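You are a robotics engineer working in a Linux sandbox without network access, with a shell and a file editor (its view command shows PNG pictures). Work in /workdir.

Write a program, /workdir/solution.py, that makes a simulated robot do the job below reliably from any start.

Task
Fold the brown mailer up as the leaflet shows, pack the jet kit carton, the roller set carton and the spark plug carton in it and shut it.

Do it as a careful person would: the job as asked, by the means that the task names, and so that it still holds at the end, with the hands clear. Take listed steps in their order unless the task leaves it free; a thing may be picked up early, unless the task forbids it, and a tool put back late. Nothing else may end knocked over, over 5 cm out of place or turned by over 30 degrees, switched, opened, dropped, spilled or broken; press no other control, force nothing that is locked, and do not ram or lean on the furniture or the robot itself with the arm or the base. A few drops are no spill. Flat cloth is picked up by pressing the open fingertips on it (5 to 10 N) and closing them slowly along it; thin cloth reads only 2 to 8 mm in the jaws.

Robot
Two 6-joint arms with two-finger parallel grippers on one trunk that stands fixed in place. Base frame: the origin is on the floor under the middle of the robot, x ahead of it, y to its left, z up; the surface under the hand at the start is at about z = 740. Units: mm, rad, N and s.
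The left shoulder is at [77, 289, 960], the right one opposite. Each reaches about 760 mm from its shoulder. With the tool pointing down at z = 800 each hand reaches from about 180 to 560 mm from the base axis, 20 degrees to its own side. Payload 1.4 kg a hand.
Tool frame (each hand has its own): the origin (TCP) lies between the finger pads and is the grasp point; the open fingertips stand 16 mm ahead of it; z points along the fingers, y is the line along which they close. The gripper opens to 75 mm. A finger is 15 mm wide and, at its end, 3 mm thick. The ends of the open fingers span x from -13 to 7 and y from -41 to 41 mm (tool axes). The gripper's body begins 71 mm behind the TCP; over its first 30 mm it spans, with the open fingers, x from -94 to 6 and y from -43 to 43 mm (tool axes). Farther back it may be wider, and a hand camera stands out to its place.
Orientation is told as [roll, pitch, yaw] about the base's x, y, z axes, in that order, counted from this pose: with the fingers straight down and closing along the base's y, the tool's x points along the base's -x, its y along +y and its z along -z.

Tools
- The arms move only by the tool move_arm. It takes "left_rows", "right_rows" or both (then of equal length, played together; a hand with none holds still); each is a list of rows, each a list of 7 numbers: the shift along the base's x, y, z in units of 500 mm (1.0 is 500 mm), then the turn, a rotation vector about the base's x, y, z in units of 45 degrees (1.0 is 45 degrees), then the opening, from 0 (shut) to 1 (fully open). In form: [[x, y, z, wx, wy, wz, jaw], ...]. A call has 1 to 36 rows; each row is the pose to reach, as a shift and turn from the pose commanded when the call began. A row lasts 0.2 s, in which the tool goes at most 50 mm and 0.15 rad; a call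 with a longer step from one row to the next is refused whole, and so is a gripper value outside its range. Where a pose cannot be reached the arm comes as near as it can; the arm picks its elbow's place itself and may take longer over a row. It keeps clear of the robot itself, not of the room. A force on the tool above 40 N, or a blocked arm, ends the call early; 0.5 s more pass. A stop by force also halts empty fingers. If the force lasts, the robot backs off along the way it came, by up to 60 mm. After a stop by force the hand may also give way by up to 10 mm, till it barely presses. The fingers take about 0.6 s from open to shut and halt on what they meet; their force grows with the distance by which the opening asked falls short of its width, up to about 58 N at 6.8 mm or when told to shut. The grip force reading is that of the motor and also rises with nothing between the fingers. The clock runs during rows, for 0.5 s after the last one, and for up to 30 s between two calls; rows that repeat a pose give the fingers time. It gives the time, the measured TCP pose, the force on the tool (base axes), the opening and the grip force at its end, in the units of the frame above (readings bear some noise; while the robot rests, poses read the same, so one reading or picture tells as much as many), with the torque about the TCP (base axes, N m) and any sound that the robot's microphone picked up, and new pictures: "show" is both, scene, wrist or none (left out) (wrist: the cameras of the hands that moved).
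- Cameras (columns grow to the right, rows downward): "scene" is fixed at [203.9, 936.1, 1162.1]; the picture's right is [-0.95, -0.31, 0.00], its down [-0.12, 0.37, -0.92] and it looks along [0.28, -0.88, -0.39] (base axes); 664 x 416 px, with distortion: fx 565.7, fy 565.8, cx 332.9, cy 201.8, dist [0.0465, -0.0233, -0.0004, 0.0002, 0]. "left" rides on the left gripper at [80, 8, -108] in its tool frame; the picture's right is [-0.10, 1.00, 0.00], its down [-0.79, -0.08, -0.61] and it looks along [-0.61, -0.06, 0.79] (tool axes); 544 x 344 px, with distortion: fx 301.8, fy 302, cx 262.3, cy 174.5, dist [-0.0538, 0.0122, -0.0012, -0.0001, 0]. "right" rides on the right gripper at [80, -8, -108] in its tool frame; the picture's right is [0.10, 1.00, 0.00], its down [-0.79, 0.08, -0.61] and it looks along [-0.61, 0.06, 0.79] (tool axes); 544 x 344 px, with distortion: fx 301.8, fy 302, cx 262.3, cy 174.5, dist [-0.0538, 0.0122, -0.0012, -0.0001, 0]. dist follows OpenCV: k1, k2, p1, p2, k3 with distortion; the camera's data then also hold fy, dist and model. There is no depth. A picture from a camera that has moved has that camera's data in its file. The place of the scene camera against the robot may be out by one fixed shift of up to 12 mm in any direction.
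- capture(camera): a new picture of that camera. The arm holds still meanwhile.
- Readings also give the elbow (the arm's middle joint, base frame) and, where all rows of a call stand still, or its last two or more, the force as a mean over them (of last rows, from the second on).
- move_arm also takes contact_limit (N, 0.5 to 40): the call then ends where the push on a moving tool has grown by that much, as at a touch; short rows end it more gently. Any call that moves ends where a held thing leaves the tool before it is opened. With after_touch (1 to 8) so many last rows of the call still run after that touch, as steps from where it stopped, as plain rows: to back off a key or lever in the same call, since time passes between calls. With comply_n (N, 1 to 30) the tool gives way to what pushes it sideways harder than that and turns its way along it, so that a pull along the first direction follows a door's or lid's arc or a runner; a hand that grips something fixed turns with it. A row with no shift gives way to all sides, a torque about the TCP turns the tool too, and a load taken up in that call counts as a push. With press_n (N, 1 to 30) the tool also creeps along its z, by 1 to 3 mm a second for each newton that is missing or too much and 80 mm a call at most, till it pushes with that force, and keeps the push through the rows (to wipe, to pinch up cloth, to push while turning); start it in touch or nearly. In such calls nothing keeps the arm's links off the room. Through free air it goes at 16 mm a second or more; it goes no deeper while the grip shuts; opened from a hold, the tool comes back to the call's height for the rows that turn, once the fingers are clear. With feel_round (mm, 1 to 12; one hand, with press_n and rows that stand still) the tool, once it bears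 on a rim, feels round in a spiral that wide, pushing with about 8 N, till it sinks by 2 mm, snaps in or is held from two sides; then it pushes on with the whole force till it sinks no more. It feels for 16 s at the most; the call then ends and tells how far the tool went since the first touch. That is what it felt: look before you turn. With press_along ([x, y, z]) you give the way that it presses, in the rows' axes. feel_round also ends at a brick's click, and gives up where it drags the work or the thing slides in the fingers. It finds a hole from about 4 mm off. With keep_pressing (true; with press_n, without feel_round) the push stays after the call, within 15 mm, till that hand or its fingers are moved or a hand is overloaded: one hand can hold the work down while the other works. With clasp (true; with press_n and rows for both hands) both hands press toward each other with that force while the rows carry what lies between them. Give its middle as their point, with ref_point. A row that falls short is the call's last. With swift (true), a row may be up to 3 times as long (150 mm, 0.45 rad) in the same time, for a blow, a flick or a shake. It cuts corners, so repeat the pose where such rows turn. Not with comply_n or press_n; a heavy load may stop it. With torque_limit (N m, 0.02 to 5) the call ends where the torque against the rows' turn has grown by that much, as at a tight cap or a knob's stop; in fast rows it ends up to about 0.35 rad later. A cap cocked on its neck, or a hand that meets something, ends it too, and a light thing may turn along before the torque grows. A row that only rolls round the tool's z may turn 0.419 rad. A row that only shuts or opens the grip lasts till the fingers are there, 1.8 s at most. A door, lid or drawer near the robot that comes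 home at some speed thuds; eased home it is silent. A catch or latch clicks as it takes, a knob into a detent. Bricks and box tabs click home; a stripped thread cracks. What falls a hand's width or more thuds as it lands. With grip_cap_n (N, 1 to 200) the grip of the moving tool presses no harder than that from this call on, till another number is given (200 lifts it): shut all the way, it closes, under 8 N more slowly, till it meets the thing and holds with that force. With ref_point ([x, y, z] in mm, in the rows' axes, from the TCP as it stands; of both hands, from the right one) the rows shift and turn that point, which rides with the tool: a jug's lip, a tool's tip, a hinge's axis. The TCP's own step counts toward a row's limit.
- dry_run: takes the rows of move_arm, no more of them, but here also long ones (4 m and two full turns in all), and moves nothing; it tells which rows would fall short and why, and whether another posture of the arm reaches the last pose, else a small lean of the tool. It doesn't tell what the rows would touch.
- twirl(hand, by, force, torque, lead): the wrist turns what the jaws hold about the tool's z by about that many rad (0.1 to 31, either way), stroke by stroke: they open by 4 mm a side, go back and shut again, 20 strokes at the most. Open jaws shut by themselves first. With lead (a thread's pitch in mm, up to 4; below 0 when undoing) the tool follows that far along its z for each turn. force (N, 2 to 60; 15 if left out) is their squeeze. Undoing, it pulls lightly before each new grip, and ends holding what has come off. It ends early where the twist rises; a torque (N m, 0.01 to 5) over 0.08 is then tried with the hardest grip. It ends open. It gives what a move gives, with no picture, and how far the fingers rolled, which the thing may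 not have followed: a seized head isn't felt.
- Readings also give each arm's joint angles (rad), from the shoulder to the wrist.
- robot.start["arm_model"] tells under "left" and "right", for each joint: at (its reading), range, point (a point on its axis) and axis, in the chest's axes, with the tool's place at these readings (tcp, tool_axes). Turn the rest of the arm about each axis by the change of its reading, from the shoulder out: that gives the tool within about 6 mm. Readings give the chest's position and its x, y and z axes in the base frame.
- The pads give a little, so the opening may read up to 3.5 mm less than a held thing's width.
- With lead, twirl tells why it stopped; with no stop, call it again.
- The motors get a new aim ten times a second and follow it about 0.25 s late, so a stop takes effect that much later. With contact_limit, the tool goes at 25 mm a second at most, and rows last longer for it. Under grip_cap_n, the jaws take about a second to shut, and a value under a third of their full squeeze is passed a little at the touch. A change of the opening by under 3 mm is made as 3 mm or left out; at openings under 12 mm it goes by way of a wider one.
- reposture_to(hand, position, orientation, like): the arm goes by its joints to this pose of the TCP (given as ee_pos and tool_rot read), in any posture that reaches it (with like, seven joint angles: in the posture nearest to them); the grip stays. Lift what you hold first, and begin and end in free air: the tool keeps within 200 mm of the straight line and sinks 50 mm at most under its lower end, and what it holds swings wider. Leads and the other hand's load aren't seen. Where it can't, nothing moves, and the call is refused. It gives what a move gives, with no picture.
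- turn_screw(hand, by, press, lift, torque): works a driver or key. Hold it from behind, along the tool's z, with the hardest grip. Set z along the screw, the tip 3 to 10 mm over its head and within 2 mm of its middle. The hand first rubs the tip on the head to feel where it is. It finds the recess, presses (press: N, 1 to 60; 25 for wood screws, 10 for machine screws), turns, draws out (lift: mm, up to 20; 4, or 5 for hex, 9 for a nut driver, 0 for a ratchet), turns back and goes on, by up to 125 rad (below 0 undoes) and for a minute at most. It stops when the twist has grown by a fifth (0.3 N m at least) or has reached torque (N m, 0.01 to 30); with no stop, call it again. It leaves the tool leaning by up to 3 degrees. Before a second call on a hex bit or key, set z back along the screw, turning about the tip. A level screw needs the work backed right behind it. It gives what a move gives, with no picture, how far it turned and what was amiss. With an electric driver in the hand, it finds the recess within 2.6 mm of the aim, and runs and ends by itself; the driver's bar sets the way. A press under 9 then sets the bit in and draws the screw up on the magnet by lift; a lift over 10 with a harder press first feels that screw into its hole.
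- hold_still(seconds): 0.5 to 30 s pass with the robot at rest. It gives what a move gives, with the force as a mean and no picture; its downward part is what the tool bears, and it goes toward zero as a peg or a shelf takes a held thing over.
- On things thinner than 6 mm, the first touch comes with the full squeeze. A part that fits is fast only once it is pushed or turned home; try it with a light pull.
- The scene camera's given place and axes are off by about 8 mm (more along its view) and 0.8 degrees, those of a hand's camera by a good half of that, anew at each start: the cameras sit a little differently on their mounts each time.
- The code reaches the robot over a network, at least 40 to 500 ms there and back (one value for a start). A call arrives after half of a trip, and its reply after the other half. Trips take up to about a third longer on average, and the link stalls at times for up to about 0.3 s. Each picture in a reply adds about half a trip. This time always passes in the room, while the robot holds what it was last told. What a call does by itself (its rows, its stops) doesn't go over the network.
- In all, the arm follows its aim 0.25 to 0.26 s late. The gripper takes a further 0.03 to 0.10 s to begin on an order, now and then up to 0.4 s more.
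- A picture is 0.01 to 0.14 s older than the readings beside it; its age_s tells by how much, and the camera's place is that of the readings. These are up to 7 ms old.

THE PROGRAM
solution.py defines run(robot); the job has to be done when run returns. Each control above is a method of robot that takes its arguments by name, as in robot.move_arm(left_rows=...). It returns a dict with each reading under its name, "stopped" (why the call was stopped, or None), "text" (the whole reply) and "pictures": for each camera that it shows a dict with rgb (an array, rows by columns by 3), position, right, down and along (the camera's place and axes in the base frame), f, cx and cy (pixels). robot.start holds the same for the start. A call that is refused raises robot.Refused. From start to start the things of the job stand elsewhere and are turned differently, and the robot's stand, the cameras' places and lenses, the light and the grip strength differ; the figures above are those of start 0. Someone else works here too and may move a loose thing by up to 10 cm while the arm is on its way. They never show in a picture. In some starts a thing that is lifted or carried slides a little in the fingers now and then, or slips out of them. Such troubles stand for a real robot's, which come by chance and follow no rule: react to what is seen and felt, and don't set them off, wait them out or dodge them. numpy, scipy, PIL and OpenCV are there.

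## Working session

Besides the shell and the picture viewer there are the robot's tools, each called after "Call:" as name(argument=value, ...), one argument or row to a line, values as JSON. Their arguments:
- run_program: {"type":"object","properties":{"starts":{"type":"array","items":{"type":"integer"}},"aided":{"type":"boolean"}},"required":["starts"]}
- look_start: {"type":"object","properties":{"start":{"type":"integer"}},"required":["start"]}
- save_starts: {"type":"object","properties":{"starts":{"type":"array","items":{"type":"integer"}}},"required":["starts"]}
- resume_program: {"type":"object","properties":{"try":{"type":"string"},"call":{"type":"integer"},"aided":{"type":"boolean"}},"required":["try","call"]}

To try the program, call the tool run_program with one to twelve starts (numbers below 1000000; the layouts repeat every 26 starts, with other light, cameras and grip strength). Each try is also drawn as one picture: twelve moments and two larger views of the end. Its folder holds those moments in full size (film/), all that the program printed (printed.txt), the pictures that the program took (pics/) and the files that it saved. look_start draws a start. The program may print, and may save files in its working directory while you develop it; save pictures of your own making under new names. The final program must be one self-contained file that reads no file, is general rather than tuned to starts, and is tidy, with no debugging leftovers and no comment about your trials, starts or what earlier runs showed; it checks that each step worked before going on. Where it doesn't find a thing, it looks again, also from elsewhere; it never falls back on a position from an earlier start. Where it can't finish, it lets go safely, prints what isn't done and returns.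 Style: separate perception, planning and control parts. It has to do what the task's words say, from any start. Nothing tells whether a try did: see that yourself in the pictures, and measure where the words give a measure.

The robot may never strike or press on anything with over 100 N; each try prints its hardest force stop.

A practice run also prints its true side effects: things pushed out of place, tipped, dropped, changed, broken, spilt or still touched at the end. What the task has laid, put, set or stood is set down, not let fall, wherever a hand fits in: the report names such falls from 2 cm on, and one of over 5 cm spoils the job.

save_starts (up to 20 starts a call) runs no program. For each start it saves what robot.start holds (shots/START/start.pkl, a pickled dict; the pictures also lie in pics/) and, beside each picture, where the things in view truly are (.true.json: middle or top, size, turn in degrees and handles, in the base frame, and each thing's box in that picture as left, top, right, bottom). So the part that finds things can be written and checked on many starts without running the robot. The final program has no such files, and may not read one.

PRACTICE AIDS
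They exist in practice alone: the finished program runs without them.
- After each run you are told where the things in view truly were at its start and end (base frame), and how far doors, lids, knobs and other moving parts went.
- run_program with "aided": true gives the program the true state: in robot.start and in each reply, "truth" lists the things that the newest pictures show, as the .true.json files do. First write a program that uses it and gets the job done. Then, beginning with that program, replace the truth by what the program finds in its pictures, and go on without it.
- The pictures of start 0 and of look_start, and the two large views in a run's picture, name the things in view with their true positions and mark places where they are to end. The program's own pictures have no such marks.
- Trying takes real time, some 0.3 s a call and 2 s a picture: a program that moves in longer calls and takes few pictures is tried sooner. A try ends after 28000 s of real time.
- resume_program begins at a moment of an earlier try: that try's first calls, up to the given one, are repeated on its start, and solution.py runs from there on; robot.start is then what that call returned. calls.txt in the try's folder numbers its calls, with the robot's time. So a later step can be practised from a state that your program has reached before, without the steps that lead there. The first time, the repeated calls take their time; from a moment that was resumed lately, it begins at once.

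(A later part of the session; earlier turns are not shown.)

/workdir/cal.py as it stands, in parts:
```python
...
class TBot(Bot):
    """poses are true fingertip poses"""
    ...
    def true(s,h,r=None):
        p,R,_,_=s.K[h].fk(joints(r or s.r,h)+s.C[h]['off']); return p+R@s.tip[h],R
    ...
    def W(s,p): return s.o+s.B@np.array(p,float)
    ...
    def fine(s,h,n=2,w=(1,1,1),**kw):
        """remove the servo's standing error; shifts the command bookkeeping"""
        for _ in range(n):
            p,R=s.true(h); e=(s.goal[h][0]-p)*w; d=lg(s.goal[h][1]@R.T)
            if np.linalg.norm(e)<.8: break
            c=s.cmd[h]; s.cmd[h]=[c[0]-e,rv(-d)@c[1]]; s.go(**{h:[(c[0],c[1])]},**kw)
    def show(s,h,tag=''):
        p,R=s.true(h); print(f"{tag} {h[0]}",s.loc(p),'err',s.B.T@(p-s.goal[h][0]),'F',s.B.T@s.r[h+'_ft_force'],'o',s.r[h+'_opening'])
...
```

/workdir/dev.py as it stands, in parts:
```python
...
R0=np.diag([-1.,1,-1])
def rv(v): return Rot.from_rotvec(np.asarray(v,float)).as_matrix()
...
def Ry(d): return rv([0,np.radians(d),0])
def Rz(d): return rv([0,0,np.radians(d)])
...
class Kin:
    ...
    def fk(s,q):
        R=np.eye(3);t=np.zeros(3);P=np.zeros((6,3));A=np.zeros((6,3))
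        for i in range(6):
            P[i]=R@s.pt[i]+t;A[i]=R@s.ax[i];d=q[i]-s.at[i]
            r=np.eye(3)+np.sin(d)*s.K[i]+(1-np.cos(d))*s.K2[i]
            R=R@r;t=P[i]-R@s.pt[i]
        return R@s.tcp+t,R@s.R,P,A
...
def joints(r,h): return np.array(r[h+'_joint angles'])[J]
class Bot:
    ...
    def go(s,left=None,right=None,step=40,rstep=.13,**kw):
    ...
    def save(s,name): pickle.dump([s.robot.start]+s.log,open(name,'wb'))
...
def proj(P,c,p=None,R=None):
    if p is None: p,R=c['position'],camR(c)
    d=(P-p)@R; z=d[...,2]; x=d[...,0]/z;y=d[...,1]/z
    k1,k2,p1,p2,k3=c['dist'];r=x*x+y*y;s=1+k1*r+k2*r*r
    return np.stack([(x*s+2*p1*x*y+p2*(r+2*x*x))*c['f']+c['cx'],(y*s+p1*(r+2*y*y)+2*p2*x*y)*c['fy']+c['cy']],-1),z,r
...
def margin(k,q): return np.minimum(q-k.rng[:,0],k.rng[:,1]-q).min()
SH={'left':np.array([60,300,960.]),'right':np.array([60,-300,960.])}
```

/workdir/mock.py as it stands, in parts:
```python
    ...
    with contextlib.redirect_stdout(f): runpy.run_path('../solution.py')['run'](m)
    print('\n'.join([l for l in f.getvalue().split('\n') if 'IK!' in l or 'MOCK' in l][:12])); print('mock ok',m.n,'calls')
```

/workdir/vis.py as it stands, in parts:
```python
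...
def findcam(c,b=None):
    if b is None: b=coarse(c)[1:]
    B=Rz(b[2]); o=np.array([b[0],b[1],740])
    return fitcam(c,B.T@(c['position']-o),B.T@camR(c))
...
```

Call:
run_program(
  starts=[6],
  aided=true,
)

```text
start 6: the program ran to its end; ended at 25 s after 10 calls; force stops 0; side effects: none; picture: runs/014_start6/film.png
truly, at the start (base frame, mm): brown mailer middle [373.0, 85.0, 741.0], turned -98.0 degrees; jet kit carton middle [424.0, 412.0, 748.0], turned 46.0 degrees; brown mailer inside top [377.0, 85.0, 743.0], turned -98.0 degrees; roller set carton middle [499.0, -298.0, 749.0], turned 95.0 degrees; spark plug carton middle [353.0, -313.0, 750.0], turned 102.0 degrees; brown mailer right inner wall middle [344.0, -132.0, 741.0], turned to 0.0 degrees (shut 90.0, open 0.0); brown mailer front wall middle [276.0, 98.0, 741.0], turned to 0.0 degrees (shut 90.0, open 0.0); brown mailer right wall top middle [349.0, -93.0, 741.0], turned to 0.0 degrees (shut 90.0, open 0.0); brown mailer right outer wall middle [355.0, -53.0, 741.0], turned to 0.0 degrees (shut 90.0, open 0.0); brown mailer right front ear middle [260.0, -28.0, 741.0], turned to -0.0 degrees (shut 90.0, open 0.0); brown mailer left front ear middle [295.0, 225.0, 741.0], turned to -0.0 degrees (shut 90.0, open 0.0); brown mailer left outer wall middle [392.0, 224.0, 741.0], turned to 0.0 degrees (shut 90.0, open 0.0); brown mailer right back ear middle [452.0, -54.0, 741.0], turned to 0.0 degrees (shut 90.0, open 0.0); brown mailer back wall middle [471.0, 72.0, 741.0], turned to -0.0 degrees (shut 90.0, open 0.0); brown mailer left wall top middle [397.0, 264.0, 741.0], turned to 0.0 degrees (shut 90.0, open 0.0); brown mailer left back ear middle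 [486.0, 199.0, 741.0], turned to 0.0 degrees (shut 90.0, open 0.0)
truly, at the end (base frame, mm): brown mailer middle [393.0, 31.0, 742.0], turned -85.0 degrees; jet kit carton middle [424.0, 412.0, 748.0], turned 46.0 degrees; brown mailer inside top [397.0, 32.0, 743.0], turned -85.0 degrees; roller set carton middle [499.0, -298.0, 749.0], turned 95.0 degrees; spark plug carton middle [353.0, -313.0, 750.0], turned 102.0 degrees; brown mailer left outer wall middle [381.0, 171.0, 741.0], turned to -0.0 degrees (shut 90.0, open 0.0); brown mailer right wall top middle [409.0, -148.0, 742.0], turned to 0.1 degrees (shut 90.0, open 0.0); brown mailer right outer wall middle [406.0, -108.0, 742.0], turned to 0.0 degrees (shut 90.0, open 0.0); brown mailer left wall top middle [377.0, 210.0, 742.0], turned to 0.1 degrees (shut 90.0, open 0.0); brown mailer right inner wall middle [413.0, -187.0, 742.0], turned to -0.0 degrees (shut 90.0, open 0.0); brown mailer left inner wall middle [374.0, 250.0, 742.0], turned to -0.0 degrees (shut 90.0, open 0.0); brown mailer left back ear middle [478.0, 167.0, 742.0], turned to 0.0 degrees (shut 90.0, open 0.0); brown mailer right front ear middle [308.0, -104.0, 742.0], turned to 0.0 degrees (shut 90.0, open 0.0); brown mailer right back ear middle [501.0, -87.0, 742.0], turned to 0.0 degrees (shut 90.0, open 0.0); brown mailer left front ear middle [286.0, 150.0, 742.0], turned to 0.0 degrees (shut 90.0, open 0.0); brown mailer back wall middle [491.0, 40.0, 741.0], turned to -0.0 degrees (shut 90.0, open 0.0)
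truly, parts that move: brown mailer right inner wall turns from 90 (shut) to 0 (open) degrees: 0 at the start, 0 to 0 on the way, -0 at the end; brown mailer front wall turns from 90 (shut) to 0 (open) degrees: 0 at the start, 0 to 0 on the way, 0 at the end; brown mailer right wall top turns from 90 (shut) to 0 (open) degrees: 0 at the start, 0 to 0.1 on the way, 0.1 at the end; brown mailer right outer wall turns from 90 (shut) to 0 (open) degrees: 0 at the start, 0 to 0 on the way, 0 at the end; brown mailer right front ear turns from 90 (shut) to 0 (open) degrees: -0 at the start, -0 to -0 on the way, 0 at the end; brown mailer left front ear turns from 90 (shut) to 0 (open) degrees: -0 at the start, -0 to -0 on the way, 0 at the end; brown mailer left outer wall turns from 90 (shut) to 0 (open) degrees: 0 at the start, 0 to 0 on the way, -0 at the end; brown mailer right back ear turns from 90 (shut) to 0 (open) degrees: 0 at the start, 0 to 0 on the way, 0 at the end
a [373.   85.   -7.9] 741.0 0 
 l [  1.   151.11   0.74] err [ 1.    1.11 -0.26] F [-3.61 -0.2   5.5 ] o 0.0
 r [   0.65 -152.42   -0.73] err [ 0.65 -2.42 -1.73] F [1.77 1.05 4.8 ] o 0.0
b [389.   40.   -2.1] 741.0 0 
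 l [  5.2  140.     0.97] err [-1.01  9.69 -0.03] F [-1.36  1.55  4.7 ] o 0.0
 r [   8.16 -165.25   -0.87] err [-9.08  4.23 -1.87] F [-1.55  1.34  3.9 ] o 0.0
c [394.   29.   11.7] 741.0 0 
d [393.   31.    5.8] 741.0 0 
e [393.   31.    5.1] 742.0 0
```

```bash
cd /workdir && cat > geo.py <<'EOF'
"""dev: hand and blank models, distances, drawing"""
from cal import *
from scipy.spatial import ConvexHull
def box(x,y,z): return np.array([(a,b,c) for a in x for b in y for c in z],float)
SEC=[(0,-6,3),(16,-20,6),(28,-31,10),(46,-50,16),(66,-76,26),(80,-94,27)]
def handparts(gap,h='left'):
    """convex pieces in the tool frame, origin TCP"""
    P=[]
    for s in(1,-1):
        for (d0,x0,t0),(d1,x1,t1) in zip(SEC,SEC[1:]):
            P.append(np.vstack([box((x0,6),(s*gap/2,s*(gap/2+t0)),(16-d0,)),box((x1,6),(s*gap/2,s*(gap/2+t1)),(16-d1,))]))
    P.append(box((-94,6),(-43,43),(-64,-101)))
    P.append(box((-78,-10),(-34,34),(-101,-215)))
    cy=8 if h=='left' else -8
    P.append(box((-10,85),(cy-7,cy+7),(-105,-119)))
    P.append(box((72,110),(cy-20,cy+20),(-100,-135)))
    return P
def wire(P):
    H=ConvexHull(P); E={}
    for s,eq in zip(H.simplices,H.equations):
        for a,b in((0,1),(1,2),(0,2)): E.setdefault(tuple(sorted((s[a],s[b]))),[]).append(eq)
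    return [P[list(k)] for k,v in E.items() if abs(v[0][:3]@v[1][:3])<.999]
EOF
cat > tmp/t9.py <<'EOF'
import sys; sys.path.insert(0,'/workdir')
from geo import *
L=pickle.load(open('runs/014_start6/log.pkl','rb'))
class F: start=L[0]
b=TBot(F,6)
c=L[0]['pictures']['scene']; p,R,_=findcam(c,b.b); cp=b.W(p); cR=b.B@R
ims=[]
for r in [r for r in L[1:] if r.get('pictures')][:3]:
    c=r['pictures']['scene']; p,R=b.true('left',r); p=p-R@[0,0,16]
    k=2; im=cv2.resize(np.clip(c['rgb'][:,:,::-1]*1.5,0,255).astype('u1'),None,fx=k,fy=k,interpolation=cv2.INTER_CUBIC)
    for P in handparts(r['left_opening']):
        for e in wire(P):
            uv=(proj(e@R.T+p,c,cp,cR)[0]+.5)*k
            cv2.line(im,tuple(uv[0].astype(int)),tuple(uv[1].astype(int)),(0,255,255),1,cv2.LINE_AA)
    u=int(proj(p,c,cp,cR)[0][0]*k); u=np.clip(u,330,im.shape[1]-330); ims.append(im[:700,u-330:u+330])
cv2.imwrite('tmp/a.png',np.hstack(ims))
EOF
python3 tmp/t9.py
```

```text
(no output)
```

View /workdir/tmp/a.png

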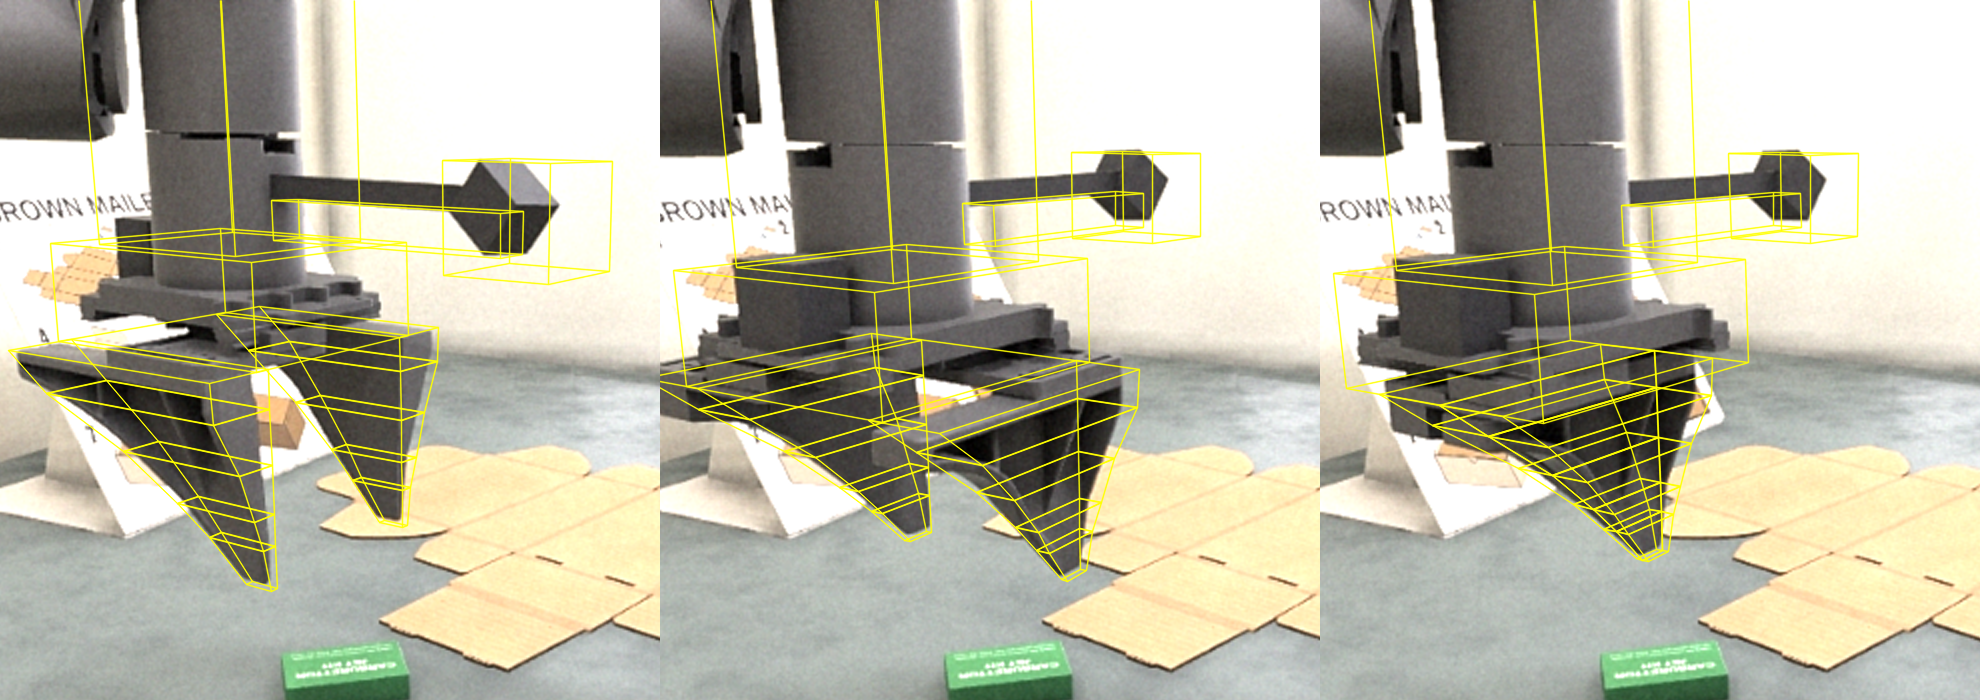

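```bash
cd /workdir
python3 - <<'EOF'
import re
s=open('geo.py').read()
s=s.replace("P.append(box((-10,85),(cy-7,cy+7),(-105,-119)))","P.append(box((-10,85),(cy-6,cy+6),(-117,-128)))").replace("P.append(box((72,110),(cy-20,cy+20),(-100,-135)))","P.append(box((72,102),(cy-14,cy+14),(-105,-136)))")
s=s.replace("P.append(box((-94,6),(-43,43),(-64,-101)))","P.append(box((-94,6),(-43,43),(-64,-101)))")
s+='''
def sym(h): h=np.array(h,float); return np.vstack([h,h[::-1]*[1,-1]])
def flipv(p,s): return np.array(p,float)*[1,s]
EAR=np.array([(65,100),(132,100),(129.8,131.8),(116,156.8),(68.4,156.8),(65,151.7)])
PAN={'base':(None,None,None,sym([(-61.5,103.3),(61.5,103.3)])),
 'fw':('base',(-61.5,0),(-1,0),sym([(-133.7,100),(-61.5,100)])),
 'bw':('base',(61.5,0),(1,0),sym([(61.5,100),(134.7,100)])),
 'l':('bw',(134.7,0),(1,0),sym([(134.7,92.3),(254.2,92.3)])),
 'tf':('l',(254.2,0),(1,0),sym([(254.2,87.5),(301.3,87.2),(314,80),(320.5,66.9)]))}
for c,s in(('l',1),('r',-1)):
    PAN[c+'fe']=('fw',(0,s*100),(0,s),EAR*[-1,s]); PAN[c+'be']=('bw',(0,s*100),(0,s),EAR*[1,s])
    PAN[c+'ow']=('base',(0,s*103.3),(0,s),flipv([(-63,103.3),(63,103.3),(63,176.3),(-63,176.3)],s))
    PAN[c+'wt']=(c+'ow',(0,s*176.3),(0,s),flipv([(-59,176.3),(59,176.3),(59,183.1),(-59,183.1)],s))
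    PAN[c+'iw']=(c+'wt',(0,s*183.1),(0,s),flipv([(-59,183.1),(59,183.1),(55.9,253.5),(-55.9,253.5)],s))
    PAN[c+'lw']=('l',(0,s*92.3),(0,s),flipv([(137.5,92.3),(246.7,92.3),(224.5,155.5),(186.8,155.5),(169,143.3),(154,129.7),(143.1,115.4)],s))
def frames(A):
    T={}
    for n,(par,o,d,_) in PAN.items():
        if par is None: T[n]=(np.eye(3),np.zeros(3)); continue
        o=np.array([*o,1.5]); r=rv(np.cross([*d,0],[0,0,1])*np.radians(A.get(n,0))); R,t=T[par]; T[n]=(R@r,t+R@(o-r@o))
    return T
EQ={n:ConvexHull(v[3]).equations for n,v in PAN.items()}
_S={}
def handpts(gap,h):
    k=(round(gap),h)
    if k not in _S:
        out=[]
        for P in handparts(gap,h):
            for a,b in wire(P): out+=list(np.linspace(a,b,int(np.linalg.norm(a-b)/2.5)+2))
            H=ConvexHull(P); rg=np.random.default_rng(0)
            for t in H.simplices:
                a,b,c=P[t]; n=int(np.linalg.norm(np.cross(b-a,c-a))/60); w=rg.dirichlet([1,1,1],n); out+=list(w@P[t])
        _S[k]=np.array(out)
    return _S[k]
def clearance(p,R,gap,A,h='left',lim=15):
    """p = TCP in the blank frame; returns panels nearer than lim, with the distance of the nearest hand point behind the tip"""
    L=handpts(gap,h); X=L@R.T+p; out={}
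    i=X[:,2].argmin()
    if X[i,2]<lim: out['table']=(round(X[i,2]),round(16-L[i,2]))
    for n,(Q,t) in frames(A).items():
        x=(X-t)@Q; d2=np.maximum((x[:,:2]@EQ[n][:,:2].T+EQ[n][:,2]).max(1),0); d=np.hypot(d2,x[:,2]-1.5)-1.5; i=d.argmin()
        if d[i]<lim: out[n]=(round(d[i]),round(16-L[i,2]))
    return out
def armballs(k,q):
    p,R,P,A=k.fk(q); out=[]
    for a,b,r in((P[1],P[2],42),(P[2],P[3],40),(P[3],P[5]-R[:,2]*40,42)):
        out+=[(*x,r) for x in np.linspace(a,b,10)]
    return np.array(out)
def handgap(K,q,gap):
    from scipy.spatial import cKDTree
    X={};Bl={}
    for h in SH:
        p,R,_,_=K[h].fk(q[h]); X[h]=handpts(gap[h],h)[::4]@R.T+p; Bl[h]=armballs(K[h],q[h])
    d=cKDTree(X['left']).query(X['right'])[0].min()
    for a,b in(('left','right'),('right','left')):
        d=min(d,(cKDTree(X[a]).query(Bl[b][:,:3])[0]-Bl[b][:,3]).min())
    a,b=Bl['left'],Bl['right']
    return min(d,(np.linalg.norm(a[:,None,:3]-b[None,:,:3],axis=2)-a[:,None,3]-b[None,:,3]).min())
'''
open('geo.py','w').write(s)
EOF
cat > x.py <<'EOF'
"""dev experiment layer"""
from geo import *
Z=np.array([0,0,1.])
class X(TBot):
    def __init__(s,robot,n,resume=None):
        super().__init__(robot,n); s.A={}; s.states=[]; s.worst=99
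        if resume:
            S=pickle.load(open(f'/workdir/runs/{resume}/state.pkl','rb'))
            st=[x for x in S if abs(x['time']-s.r['time'])<.6]
            st=min(st,key=lambda x:abs(x['time']-s.r['time']))
            for k in('cmd','jaw','tip','F','q','goal','T','b','B','o'): setattr(s,k,st[k])
        s.see()
    def see(s):
        super().see()
        s.A={''.join(w[0] for w in n.split()):t['now'] for n,t in s.T.items() if 'now' in t}
    def mv(s,*a,**k):
        import copy
        r=super().mv(*a,**k)
        s.states.append(copy.deepcopy(dict(time=s.r['time'],**{k:getattr(s,k) for k in('cmd','jaw','tip','F','q','goal','T','b','B','o')})))
        g=handgap(s.K,{h:joints(s.r,h)+s.C[h]['off'] for h in SH},{h:75*s.jaw[h] for h in SH})
        if g<12: print('  GAP! hands',round(g))
        return r
    def wait(s,t,**k):
        for _ in range(int(np.ceil(t/7))): s.go(left=[(None,)]*int(min(t,7)*5),**k)
        s.mv(left=[(None,None,s.jaw['left'],s.F['left'])])
    def done(s): s.save('log.pkl'); pickle.dump(s.states,open('state.pkl','wb'))
    def an(s,*n): return ' '.join(f"{k}{s.A.get(k,np.nan):.0f}" for k in n)
    def pose_(s): return np.round(s.b,1).tolist()+[s.T['brown mailer']['tilt']]
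    def wp(s,p,R,jaw,F=(0,0,0)): return (s.W(p),s.B@R,jaw,s.B@np.array(F,float))
    def clr(s,h,lim=6):
        p,R=s.true(h); p=p-R@s.tip[h]; return clearance(s.loc(p),s.B.T@R,s.r[h+'_opening'],s.A,h,lim)
def flapR(er,yaw,lean,pitch=0):
    """rear leans outward (er) by lean, and toward the camera side by pitch"""
    er=np.array([*er[:2],0.]); return rv(np.cross(Z,er)*np.radians(lean))@Rz(yaw)@R0@Ry(-pitch)
def onarc(O,er,r,a,back=0):
    er=np.array([*er[:2],0.]); a=np.radians(a); d=er*np.cos(a)+Z*np.sin(a); n=-er*np.sin(a)+Z*np.cos(a)
    return np.array([*O[:2],1.5])+r*d-back*n,d,n
EOF
cat > solution.py <<'EOF'
import sys; sys.path.insert(0,'/workdir')
from x import *
def run(robot):
    b=X(robot,6); wp=b.wp
    H=ori(0,-12,28)
    b.mv(left=[wp((100,10,60),H,0),wp((100,10,8),H,0)],right=[wp((-60,-150,110),ori(45),1)])
    b.mv(left=[wp((100,10,2),H,0),wp((100,10,2),H,0,(0,0,-12))],step=10)
    er=(-1,0); O=(-61.5,-35); yaw=90
    R=flapR(er,yaw,8); s=np.sign(R[:2,1]@er); b.use('right',0,37.5*s)
    b.mv(right=[wp((-141,-35,60),R,1),wp((-141,-35,8),R,1)]); b.fine('right',1)
    b.mv(right=[wp((-141,-35,-1),R,1,(0,0,-3))],step=8); b.show('right')
    b.mv(right=[wp((-133,-35,-1),R,1,(5,0,-2))],step=4); b.show('right')
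    def lift(a0,a1):
        W=[]
        for a in np.linspace(a0,a1,8)[1:]:
            p,d,n=onarc(O,er,72,a,2.5); W.append(wp(p,R,1,-5*d+1.5*n))
        b.mv(right=W,step=4); print(a1,b.an('fw'),end='; ')
    lift(0,15); lift(15,35); b.show('right')
    for a,r,lean in((45,66,20),(60,58,28),(80,52,28),(100,50,25),(115,50,20),(130,50,15),(140,50,10),(150,50,5),(160,50,5)):
        p,d,n=onarc(O,er,r,a,2); b.mv(right=[wp(p,flapR(er,yaw,lean),1)],step=8,show='both' if a in(100,160) else 'none')
        print(a,b.an('fw','rfe','lfe','row'),b.pose_(),np.round(b.B.T@b.r['right_ft_force']))
    b.wait(10); print(b.an('fw','rfe','lfe'))
    for a in(130,100,70):
        p,d,n=onarc(O,er,50,a,2); b.mv(right=[wp(p,flapR(er,yaw,20),1)],step=8); print(a,b.an('fw','rfe','lfe'))
    b.mv(right=[wp((-90,-35,110),R,1)],show='both'); print(b.an('fw','rfe','lfe'),b.pose_())
    b.done()
EOF
sed -i "s/'IK!' in l or/'IK!' in l or 'GAP!' in l or/" mock.py; python3 mock.py 014_start6 10
```

```text
  GAP! hands 12
  GAP! hands 7
  GAP! hands 4
  GAP! hands 4
mock ok 23 calls
```

```bash
cd /workdir && sed -i 's/H=ori(0,-12,28)/H=ori(-40,-8,28)/; s/wp((100,10,/wp((105,10,/g' solution.py && python3 mock.py 014_start6 10
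```

```text
  GAP! hands 1
  GAP! hands -2
  GAP! hands 1
  GAP! hands 1
mock ok 23 calls
```

```bash
cd /workdir && cat > tmp/t10.py <<'EOF'
import sys; sys.path.insert(0,'/workdir')
from x import *
st=pickle.load(open('shots/6/start.pkl','rb')); K={h:Kin(st,h) for h in SH}
o=np.array([393,31,740]); B=Rz(5)
def ik(h,p,R,t):
    q,e=K[h].ik(o+B@(p-R@t),B@R); return q,e
er=(-1,0)
for v in(-35,-60):
  O=(-61.5,v)
  for hp,H in(((105,10,2),ori(0,-12,28)),((105,10,2),ori(0,-5,45)),((120,10,2),ori(0,-5,40)),((100,40,2),ori(0,-5,35)),((100,40,2),ori(20,-5,35)),((160,0,2),ori(0,-25,35)),((40,70,2),ori(0,0,35))):
    ql,e=ik('left',np.array(hp),H,[0,0,16]); out=[]
    for a,r,lean in((0,72,8),(60,58,28),(100,50,25),(130,50,15),(150,50,15)):
        R=flapR(er,90,lean); s=np.sign(R[:2,1]@er); qr,e2=ik('right',onarc(O,er,r,a,2)[0],R,[0,37.5*s,16])
        out.append(round(handgap(K,{'left':ql,'right':qr},{'left':0,'right':75})))
    print(v,hp,round(e),round(margin(K['left'],ql),2),out)
EOF
python3 tmp/t10.py
```

```text
-35 (105, 10, 2) 0 1.15 [23, 50, 36, 15, 8]
-35 (105, 10, 2) 0 0.84 [48, 87, 72, 47, 33]
-35 (120, 10, 2) 0 0.92 [56, 82, 64, 44, 34]
-35 (100, 40, 2) 0 1.0 [53, 81, 69, 44, 30]
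-35 (100, 40, 2) 0 0.99 [46, 54, 37, 21, 15]
-35 (160, 0, 2) 0 1.1 [53, 87, 71, 48, 37]
-35 (40, 70, 2) 0 0.96 [76, 89, 69, 45, 36]
-60 (105, 10, 2) 0 1.15 [33, 65, 50, 28, 14]
-60 (105, 10, 2) 0 0.84 [66, 104, 89, 59, 44]
-60 (120, 10, 2) 0 0.92 [70, 98, 82, 63, 50]
-60 (100, 40, 2) 0 1.0 [75, 101, 89, 57, 45]
-60 (100, 40, 2) 0 0.99 [60, 71, 57, 42, 40]
-60 (160, 0, 2) 0 1.1 [62, 102, 86, 59, 44]
-60 (40, 70, 2) 0 0.96 [91, 111, 86, 66, 57]
```

```bash
cd /workdir && sed -i 's/H=ori(-40,-8,28)/H=ori(0,-5,40)/; s/wp((105,10,/wp((100,10,/g' solution.py && python3 mock.py 014_start6 10
```

```text
mock ok 23 calls
```

Call:
resume_program(
  try="runs/014_start6",
  call=10,
  aided=true,
)

```text
start 6: the program ran to its end; ended at 72 s after 24 calls; force stops 0; side effects: spares box back is still touched; picture: runs/015_start6/film.png
truly, at the start (base frame, mm): brown mailer middle [373.0, 85.0, 741.0], turned -98.0 degrees; jet kit carton middle [424.0, 412.0, 748.0], turned 46.0 degrees; brown mailer inside top [377.0, 85.0, 743.0], turned -98.0 degrees; roller set carton middle [499.0, -298.0, 749.0], turned 95.0 degrees; spark plug carton middle [353.0, -313.0, 750.0], turned 102.0 degrees; brown mailer right inner wall middle [344.0, -132.0, 741.0], turned to 0.0 degrees (shut 90.0, open 0.0); brown mailer front wall middle [276.0, 98.0, 741.0], turned to 0.0 degrees (shut 90.0, open 0.0); brown mailer right wall top middle [349.0, -93.0, 741.0], turned to 0.0 degrees (shut 90.0, open 0.0); brown mailer right outer wall middle [355.0, -53.0, 741.0], turned to 0.0 degrees (shut 90.0, open 0.0); brown mailer right front ear middle [260.0, -28.0, 741.0], turned to -0.0 degrees (shut 90.0, open 0.0); brown mailer left front ear middle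 [295.0, 225.0, 741.0], turned to -0.0 degrees (shut 90.0, open 0.0); brown mailer left outer wall middle [392.0, 224.0, 741.0], turned to 0.0 degrees (shut 90.0, open 0.0); brown mailer right back ear middle [452.0, -54.0, 741.0], turned to 0.0 degrees (shut 90.0, open 0.0); brown mailer back wall middle [471.0, 72.0, 741.0], turned to -0.0 degrees (shut 90.0, open 0.0); brown mailer left wall top middle [397.0, 264.0, 741.0], turned to 0.0 degrees (shut 90.0, open 0.0); brown mailer left back ear middle [486.0, 199.0, 741.0], turned to 0.0 degrees (shut 90.0, open 0.0)
truly, at the end (base frame, mm): brown mailer middle [398.0, 29.0, 742.0], turned -83.0 degrees; jet kit carton middle [424.0, 412.0, 748.0], turned 46.0 degrees; brown mailer inside top [402.0, 29.0, 743.0], turned -83.0 degrees; roller set carton middle [499.0, -298.0, 749.0], turned 95.0 degrees; spark plug carton middle [353.0, -313.0, 750.0], turned 102.0 degrees; brown mailer back wall middle [496.0, 41.0, 741.0], turned to -0.0 degrees (shut 90.0, open 0.0); brown mailer lid middle [591.0, 53.0, 742.0], turned to 0.0 degrees (shut 90.0, open 0.0); brown mailer left back ear middle [478.0, 167.0, 742.0], turned to 0.0 degrees (shut 90.0, open 0.0); brown mailer left lid wing middle [577.0, 171.0, 742.0], turned to 0.0 degrees (shut 90.0, open 0.0); brown mailer front wall middle [301.0, 17.0, 742.0], turned to 0.1 degrees (shut 90.0, open 0.0); brown mailer left outer wall middle [381.0, 168.0, 742.0], turned to 0.0 degrees (shut 90.0, open 0.0); brown mailer right back ear middle [510.0, -86.0, 742.0], turned to 0.0 degrees (shut 90.0, open 0.0); brown mailer right front ear middle [318.0, -110.0, 742.0], turned to -0.0 degrees (shut 90.0, open 0.0); brown mailer right lid wing middle [606.0, -66.0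, 742.0], turned to 0.0 degrees (shut 90.0, open 0.0); brown mailer right outer wall middle [416.0, -110.0, 742.0], turned to 0.0 degrees (shut 90.0, open 0.0); brown mailer left wall top middle [376.0, 207.0, 742.0], turned to 0.1 degrees (shut 90.0, open 0.0)
truly, parts that move: brown mailer right inner wall turns from 90 (shut) to 0 (open) degrees: 0 at the start, 0 to 0 on the way, -0 at the end; brown mailer front wall turns from 90 (shut) to 0 (open) degrees: 0 at the start, 0 to 3.5 on the way, 0.1 at the end; brown mailer right wall top turns from 90 (shut) to 0 (open) degrees: 0 at the start, 0 to 0.1 on the way, 0 at the end; brown mailer right outer wall turns from 90 (shut) to 0 (open) degrees: 0 at the start, 0 to 0.4 on the way, 0 at the end; brown mailer right front ear turns from 90 (shut) to 0 (open) degrees: -0 at the start, -0 to -0 on the way, -0 at the end; brown mailer left front ear turns from 90 (shut) to 0 (open) degrees: -0 at the start, -0 to -0 on the way, -0 at the end; brown mailer left outer wall turns from 90 (shut) to 0 (open) degrees: 0 at the start, 0 to 0.4 on the way, 0 at the end; brown mailer right back ear turns from 90 (shut) to 0 (open) degrees: 0 at the start, 0 to 0 on the way, 0 at the end
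 r [-143.49  -37.03   -2.07] err [-2.49 -2.03 -1.07] F [-0.64  0.66  6.5 ] o 74.6
 r [-129.5   -36.34   -1.32] err [ 4.8  -2.6  -0.32] F [-5.02 -1.01 -0.4 ] o 74.9
15 fw1; 35 fw4;  r [-126.68  -37.01   33.96] err [-2.36 -5.19 -6.79] F [-5.   -1.29 -1.1 ] o 74.9
45 fw0 rfe-0 lfe-0 row0 [398.0, 29.0, 7.1, 0] [-1. -2.  0.]
60 fw0 rfe-0 lfe-0 row0 [398.0, 29.0, 7.1, 0] [ 1.  2. -0.]
80 fw0 rfe-0 lfe-0 row0 [398.0, 29.0, 7.1, 0] [-3. -1.  2.]
100 fw0 rfe-0 lfe-0 row0 [398.0, 29.0, 7.1, 0] [-3. -5.  1.]
115 fw0 rfe-0 lfe-0 row0 [398.0, 29.0, 7.1, 0] [-4. -4.  0.]
130 fw0 rfe-0 lfe-0 row0 [398.0, 29.0, 7.1, 0] [-2. -2.  0.]
140 fw0 rfe-0 lfe-0 row0 [398.0, 29.0, 7.1, 0] [-4. -2.  0.]
  GAP! hands 7
150 fw0 rfe-0 lfe-0 row0 [398.0, 29.0, 7.1, 0] [-4. -3.  0.]
  GAP! hands 4
160 fw0 rfe-0 lfe-0 row0 [398.0, 29.0, 7.1, 0] [-5. -5.  0.]
  GAP! hands 4
fw0 rfe-0 lfe-0
130 fw0 rfe-0 lfe-0
100 fw0 rfe-0 lfe-0
70 fw0 rfe-0 lfe-0
fw0 rfe-0 lfe-0 [398.0, 29.0, 7.1, 0]
```

```bash
cd /workdir && sed -i 's/H=ori(0,-5,40)/H=ori(0,0,30)/; s/wp((100,10,/wp((22,45,/g; s/-35,/-55,/g; s/O=(-61.5,-35)/O=(-61.5,-55)/' solution.py && sed -i "s/print(a1,b.an('fw'),end='; ')/print(a1,b.an('fw'),b.pose_(),end='; ')/" solution.py && python3 mock.py 014_start6 10
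```

```text
mock ok 23 calls
```

Call:
resume_program(
  try="runs/014_start6",
  call=10,
  aided=true,
)

```text
start 6: the program ran to its end; ended at 72 s after 24 calls; force stops 0; side effects: spares box is still touched; picture: runs/016_start6/film.png
truly, at the start (base frame, mm): brown mailer middle [373.0, 85.0, 741.0], turned -98.0 degrees; jet kit carton middle [424.0, 412.0, 748.0], turned 46.0 degrees; brown mailer inside top [377.0, 85.0, 743.0], turned -98.0 degrees; roller set carton middle [499.0, -298.0, 749.0], turned 95.0 degrees; spark plug carton middle [353.0, -313.0, 750.0], turned 102.0 degrees; brown mailer right inner wall middle [344.0, -132.0, 741.0], turned to 0.0 degrees (shut 90.0, open 0.0); brown mailer front wall middle [276.0, 98.0, 741.0], turned to 0.0 degrees (shut 90.0, open 0.0); brown mailer right wall top middle [349.0, -93.0, 741.0], turned to 0.0 degrees (shut 90.0, open 0.0); brown mailer right outer wall middle [355.0, -53.0, 741.0], turned to 0.0 degrees (shut 90.0, open 0.0); brown mailer right front ear middle [260.0, -28.0, 741.0], turned to -0.0 degrees (shut 90.0, open 0.0); brown mailer left front ear middle [295.0, 225.0, 741.0], turned to -0.0 degrees (shut 90.0, open 0.0); brown mailer left outer wall middle [392.0, 224.0, 741.0], turned to 0.0 degrees (shut 90.0, open 0.0); brown mailer right back ear middle [452.0, -54.0, 741.0], turned to 0.0 degrees (shut 90.0, open 0.0); brown mailer back wall middle [471.0, 72.0, 741.0], turned to -0.0 degrees (shut 90.0, open 0.0); brown mailer left wall top middle [397.0, 264.0, 741.0], turned to 0.0 degrees (shut 90.0, open 0.0); brown mailer left back ear middle [486.0, 199.0, 741.0], turned to 0.0 degrees (shut 90.0, open 0.0)
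truly, at the end (base frame, mm): brown mailer middle [401.0, 33.0, 741.0], turned -82.0 degrees; jet kit carton middle [424.0, 412.0, 748.0], turned 46.0 degrees; brown mailer inside top [405.0, 33.0, 743.0], turned -82.0 degrees; roller set carton middle [499.0, -298.0, 749.0], turned 95.0 degrees; spark plug carton middle [353.0, -313.0, 750.0], turned 102.0 degrees; brown mailer left outer wall middle [381.0, 171.0, 742.0], turned to 0.0 degrees (shut 90.0, open 0.0); brown mailer back wall middle [498.0, 46.0, 741.0], turned to 0.0 degrees (shut 90.0, open 0.0); brown mailer left back ear middle [479.0, 172.0, 742.0], turned to 0.0 degrees (shut 90.0, open 0.0); brown mailer left wall top middle [376.0, 211.0, 742.0], turned to 0.1 degrees (shut 90.0, open 0.0); brown mailer front wall middle [304.0, 19.0, 742.0], turned to 0.4 degrees (shut 90.0, open 0.0); brown mailer left front ear middle [287.0, 146.0, 742.0], turned to 0.0 degrees (shut 90.0, open 0.0); brown mailer right front ear middle [323.0, -107.0, 742.0], turned to 0.0 degrees (shut 90.0, open 0.0); brown mailer left inner wall middle [370.0, 250.0, 742.0], turned to -0.0 degrees (shut 90.0, open 0.0); brown mailer right outer wall middle [420.0, -106.0, 742.0], turned to 0.0 degrees (shut 90.0, open 0.0); brown mailer lid middle [593.0, 60.0, 741.0], turned to -0.0 degrees (shut 90.0, open 0.0); brown mailer left lid wing middle [577.0, 178.0, 742.0], turned to 0.0 degrees (shut 90.0, open 0.0)
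truly, parts that move: brown mailer right inner wall turns from 90 (shut) to 0 (open) degrees: 0 at the start, 0 to 0 on the way, -0 at the end; brown mailer front wall turns from 90 (shut) to 0 (open) degrees: 0 at the start, 0 to 0.4 on the way, 0.4 at the end; brown mailer right wall top turns from 90 (shut) to 0 (open) degrees: 0 at the start, 0 to 0.1 on the way, 0.1 at the end; brown mailer right outer wall turns from 90 (shut) to 0 (open) degrees: 0 at the start, 0 to 0 on the way, 0 at the end; brown mailer right front ear turns from 90 (shut) to 0 (open) degrees: -0 at the start, -0 to -0 on the way, 0 at the end; brown mailer left front ear turns from 90 (shut) to 0 (open) degrees: -0 at the start, -0 to -0 on the way, 0 at the end; brown mailer left outer wall turns from 90 (shut) to 0 (open) degrees: 0 at the start, 0 to 0 on the way, 0 at the end; brown mailer right back ear turns from 90 (shut) to 0 (open) degrees: 0 at the start, 0 to 0 on the way, 0 at the end
 r [-142.55  -57.16   -1.99] err [-1.55 -2.16 -0.99] F [0.33 0.27 5.7 ] o 74.6
 r [-129.59  -54.75   -1.2 ] err [ 7.36 -1.2  -0.2 ] F [-5.08 -1.47  1.6 ] o 74.9
15 fw0 [401.0, 33.0, 8.0, 0]; 35 fw0 [401.0, 33.0, 8.0, 0];  r [-91.36 -48.9   41.12] err [30.55  6.1   0.37] F [ 0.21  0.07 -0.6 ] o 74.9
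45 fw0 rfe0 lfe0 row0 [401.0, 33.0, 8.0, 0] [ 4.  4. -2.]
60 fw0 rfe0 lfe0 row0 [401.0, 33.0, 8.0, 0] [2. 1. 1.]
80 fw0 rfe0 lfe0 row0 [401.0, 33.0, 8.0, 0] [-1. -1.  0.]
100 fw0 rfe0 lfe0 row0 [401.0, 33.0, 8.0, 0] [-2. -1.  1.]
115 fw0 rfe0 lfe0 row0 [401.0, 33.0, 8.0, 0] [-1. -1.  1.]
130 fw0 rfe0 lfe0 row0 [401.0, 33.0, 8.0, 0] [-5. -4.  0.]
140 fw0 rfe0 lfe0 row0 [401.0, 33.0, 8.0, 0] [-3. -2. -0.]
150 fw0 rfe0 lfe0 row0 [401.0, 33.0, 8.0, 0] [-7. -4.  0.]
160 fw0 rfe0 lfe0 row0 [401.0, 33.0, 8.0, 0] [-2. -1.  0.]
fw0 rfe0 lfe0
130 fw0 rfe0 lfe0
100 fw0 rfe0 lfe0
70 fw0 rfe0 lfe0
fw0 rfe0 lfe0 [401.0, 33.0, 8.0, 0]
```

```bash
cd /workdir && cat > solution.py <<'EOF'
import sys; sys.path.insert(0,'/workdir')
from x import *
def run(robot):
    b=X(robot,6); wp=b.wp
    H=ori(0,0,30); HP=(22,30,2)
    b.mv(left=[wp((22,30,60),H,0),wp((22,30,8),H,0)],right=[wp((-60,-150,110),ori(45),1)])
    er=(-1,0); v=-40; O=(-61.5,v); yaw=90
    R=flapR(er,yaw,8); s=np.sign(R[:2,1]@er); b.use('right',0,37.5*s)
    b.mv(right=[wp((-141,v,60),R,1)])
    for push,tan in((5,1.5),(5,0),(8,0),(3,0)):
      for lean in(-6,-2,2,6,10,15):
        R=flapR(er,yaw,lean); p0=b.pose_()
        b.mv(left=[wp((22,30,7),H,0)],right=[wp((-141,v,8),R,1)])
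        b.mv(left=[wp(HP,H,0,(0,0,-18))],right=[wp((-141,v,-1),R,1,(0,0,-3))],step=8)
        hold=wp(HP,H,0,(-push*.7,0,-18))
        b.mv(left=[hold],right=[wp((-131,v,-1),R,1,(push,0,-3))],step=4)
        x0=b.loc(b.true('right')[0]); W=[]
        for a in np.linspace(0,8,6)[1:]:
            p,d,n=onarc(O,er,70,a,2.5); W.append(wp(p,R,1,-push*d+tan*n))
        b.mv(right=W,step=4); x=b.loc(b.true('right')[0])
        print(push,tan,lean,'x0 %.1f %.1f x %.1f %.1f'%(x0[0],x0[2],x[0],x[2]),'fw',b.A['fw'],'slid',np.round(np.subtract(b.pose_(),p0))[:3],end=' ')
        b.mv(left=[wp(HP,H,0,(0,0,-18))],right=[wp((-141,v,14),R,1)]); print('rest',b.A['fw'])
    b.done()
EOF
python3 mock.py 014_start6 10
```

```text
Traceback (most recent call last):
  File "/workdir/mock.py", line 29, in <module>
    with contextlib.redirect_stdout(f): runpy.run_path('../solution.py')['run'](m)
                                        ~~~~~~~~~~~~~~~~~~~~~~~~~~~~~~~~~~~~~~~^^^
  File "../solution.py", line 21, in run
    print(push,tan,lean,'x0 %.1f %.1f x %.1f %.1f'%(x0[0],x0[2],x[0],x[2]),'fw',b.A['fw'],'slid',np.round(np.subtract(b.pose_(),p0))[:3],end=' ')
                                                                                ~~~^^^^^^
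KeyError: 'fw'
```

Call:
resume_program(
  try="runs/014_start6",
  call=10,
  aided=true,
)

```text
start 6: the program ran to its end; ended at 216 s after 122 calls; force stops 0; side effects: spares box is still touched; picture: runs/017_start6/film.png
truly, at the start (base frame, mm): brown mailer middle [373.0, 85.0, 741.0], turned -98.0 degrees; jet kit carton middle [424.0, 412.0, 748.0], turned 46.0 degrees; brown mailer inside top [377.0, 85.0, 743.0], turned -98.0 degrees; roller set carton middle [499.0, -298.0, 749.0], turned 95.0 degrees; spark plug carton middle [353.0, -313.0, 750.0], turned 102.0 degrees; brown mailer right inner wall middle [344.0, -132.0, 741.0], turned to 0.0 degrees (shut 90.0, open 0.0); brown mailer front wall middle [276.0, 98.0, 741.0], turned to 0.0 degrees (shut 90.0, open 0.0); brown mailer right wall top middle [349.0, -93.0, 741.0], turned to 0.0 degrees (shut 90.0, open 0.0); brown mailer right outer wall middle [355.0, -53.0, 741.0], turned to 0.0 degrees (shut 90.0, open 0.0); brown mailer right front ear middle [260.0, -28.0, 741.0], turned to -0.0 degrees (shut 90.0, open 0.0); brown mailer left front ear middle [295.0, 225.0, 741.0], turned to -0.0 degrees (shut 90.0, open 0.0); brown mailer left outer wall middle [392.0, 224.0, 741.0], turned to 0.0 degrees (shut 90.0, open 0.0); brown mailer right back ear middle [452.0, -54.0, 741.0], turned to 0.0 degrees (shut 90.0, open 0.0); brown mailer back wall middle [471.0, 72.0, 741.0], turned to -0.0 degrees (shut 90.0, open 0.0); brown mailer left wall top middle [397.0, 264.0, 741.0], turned to 0.0 degrees (shut 90.0, open 0.0); brown mailer left back ear middle [486.0, 199.0, 741.0], turned to 0.0 degrees (shut 90.0, open 0.0)
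truly, at the end (base frame, mm): brown mailer middle [409.0, 33.0, 741.0], turned -77.0 degrees; jet kit carton middle [424.0, 412.0, 748.0], turned 46.0 degrees; brown mailer inside top [412.0, 34.0, 743.0], turned -77.0 degrees; roller set carton middle [499.0, -298.0, 749.0], turned 95.0 degrees; spark plug carton middle [353.0, -313.0, 750.0], turned 102.0 degrees; brown mailer front wall middle [313.0, 12.0, 742.0], turned to 1.0 degrees (shut 90.0, open 0.0); brown mailer back wall middle [504.0, 55.0, 741.0], turned to 0.0 degrees (shut 90.0, open 0.0); brown mailer left outer wall middle [378.0, 170.0, 742.0], turned to 0.0 degrees (shut 90.0, open 0.0); brown mailer right front ear middle [342.0, -112.0, 742.0], turned to 0.0 degrees (shut 90.0, open 0.0); brown mailer left back ear middle [475.0, 179.0, 742.0], turned to 0.1 degrees (shut 90.0, open 0.0); brown mailer left wall top middle [369.0, 209.0, 742.0], turned to 0.1 degrees (shut 90.0, open 0.0); brown mailer left front ear middle [286.0, 137.0, 742.0], turned to 0.0 degrees (shut 90.0, open 0.0); brown mailer right outer wall middle [439.0, -103.0, 741.0], turned to -0.0 degrees (shut 90.0, open 0.0); brown mailer left inner wall middle [361.0, 247.0, 742.0], turned to -0.0 degrees (shut 90.0, open 0.0); brown mailer lid middle [598.0, 76.0, 741.0], turned to -0.0 degrees (shut 90.0, open 0.0); brown mailer right wall top middle [448.0, -142.0, 742.0], turned to 0.1 degrees (shut 90.0, open 0.0)
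truly, parts that move: brown mailer right inner wall turns from 90 (shut) to 0 (open) degrees: 0 at the start, 0 to 0 on the way, -0 at the end; brown mailer front wall turns from 90 (shut) to 0 (open) degrees: 0 at the start, 0 to 7.2 on the way, 1 at the end; brown mailer right wall top turns from 90 (shut) to 0 (open) degrees: 0 at the start, 0 to 0.1 on the way, 0.1 at the end; brown mailer right outer wall turns from 90 (shut) to 0 (open) degrees: 0 at the start, 0 to 0 on the way, -0 at the end; brown mailer right front ear turns from 90 (shut) to 0 (open) degrees: -0 at the start, -0 to -0 on the way, 0 at the end; brown mailer left front ear turns from 90 (shut) to 0 (open) degrees: -0 at the start, -0 to -0 on the way, 0 at the end; brown mailer left outer wall turns from 90 (shut) to 0 (open) degrees: 0 at the start, 0 to 0 on the way, 0 at the end; brown mailer right back ear turns from 90 (shut) to 0 (open) degrees: 0 at the start, 0 to 0 on the way, 0 at the end
  GAP! hands 11
  GAP! hands 10
5 1.5 -6 x0 -101.4 0.7 x -98.8 11.1 fw 0.0 slid [0. 0. 0.] rest 0.0
5 1.5 -2 x0 -106.8 0.7 x -99.4 12.1 fw 0.0 slid [0. 0. 0.] rest 0.0
5 1.5 2 x0 -129.5 -1.6 x -128.8 8.3 fw 7.0 slid [0. 0. 0.] rest 0.3
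5 1.5 6 x0 -129.6 -1.2 x -128.9 8.3 fw 7.2 slid [0. 0. 0.] rest 0.1
5 1.5 10 x0 -129.5 -0.6 x -104.5 13.0 fw 0.4 slid [0. 0. 0.] rest 0.4
5 1.5 15 x0 -129.5 -0.8 x -104.5 19.2 fw 0.5 slid [0. 0. 0.] rest 0.5
  GAP! hands 9
5 0 -6 x0 -121.0 5.0 x -98.7 7.0 fw 0.0 slid [0. 0. 0.] rest 0.0
5 0 -2 x0 -110.6 1.1 x -99.5 9.2 fw 0.0 slid [0. 0. 0.] rest 0.0
5 0 2 x0 -129.6 -1.9 x -129.2 5.4 fw 5.3 slid [0. 0. 0.] rest 0.4
5 0 6 x0 -129.5 -1.4 x -129.1 5.1 fw 5.0 slid [0. 0. 0.] rest 0.5
5 0 10 x0 -129.9 -1.7 x -129.0 5.5 fw 4.9 slid [0. 0. 0.] rest 0.6
5 0 15 x0 -129.4 -0.9 x -128.9 7.2 fw 6.1 slid [0. 0. 0.] rest 0.4
  GAP! hands 4
  GAP! hands 3
8 0 -6 x0 -90.7 1.2 x -82.1 7.8 fw 0.0 slid [0. 0. 0.] rest 0.0
  GAP! hands 1
  GAP! hands 1
8 0 -2 x0 -80.1 3.3 x -79.4 11.2 fw 0.0 slid [0. 0. 0.] rest 0.0
8 0 2 x0 -129.6 -0.7 x -129.2 4.6 fw 4.4 slid [5. 1. 2.] rest 0.3
8 0 6 x0 -129.3 -1.3 x -128.5 7.3 fw 6.4 slid [4. 0. 2.] rest 0.2
8 0 10 x0 -129.3 -0.3 x -128.7 7.1 fw 5.6 slid [3. 1. 2.] rest 0.4
8 0 15 x0 -128.9 0.2 x -87.3 23.7 fw 0.0 slid [3. 1. 2.] rest 0.0
3 0 -6 x0 -125.5 6.7 x -114.4 7.7 fw 0.0 slid [0. 0. 0.] rest 0.0
3 0 -2 x0 -122.3 1.3 x -114.4 9.2 fw 0.0 slid [0. 0. 0.] rest 0.0
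3 0 2 x0 -130.3 -1.6 x -120.3 9.5 fw 0.9 slid [0. 0. 0.] rest 0.9
3 0 6 x0 -130.7 -1.1 x -121.0 10.9 fw 0.9 slid [0. 0. 0.] rest 0.9
3 0 10 x0 -131.2 -1.5 x -121.2 11.8 fw 0.7 slid [1. 0. 0.] rest 0.7
3 0 15 x0 -131.1 -0.7 x -120.8 13.7 fw 1.0 slid [ 0. -1.  0.] rest 1.0
```

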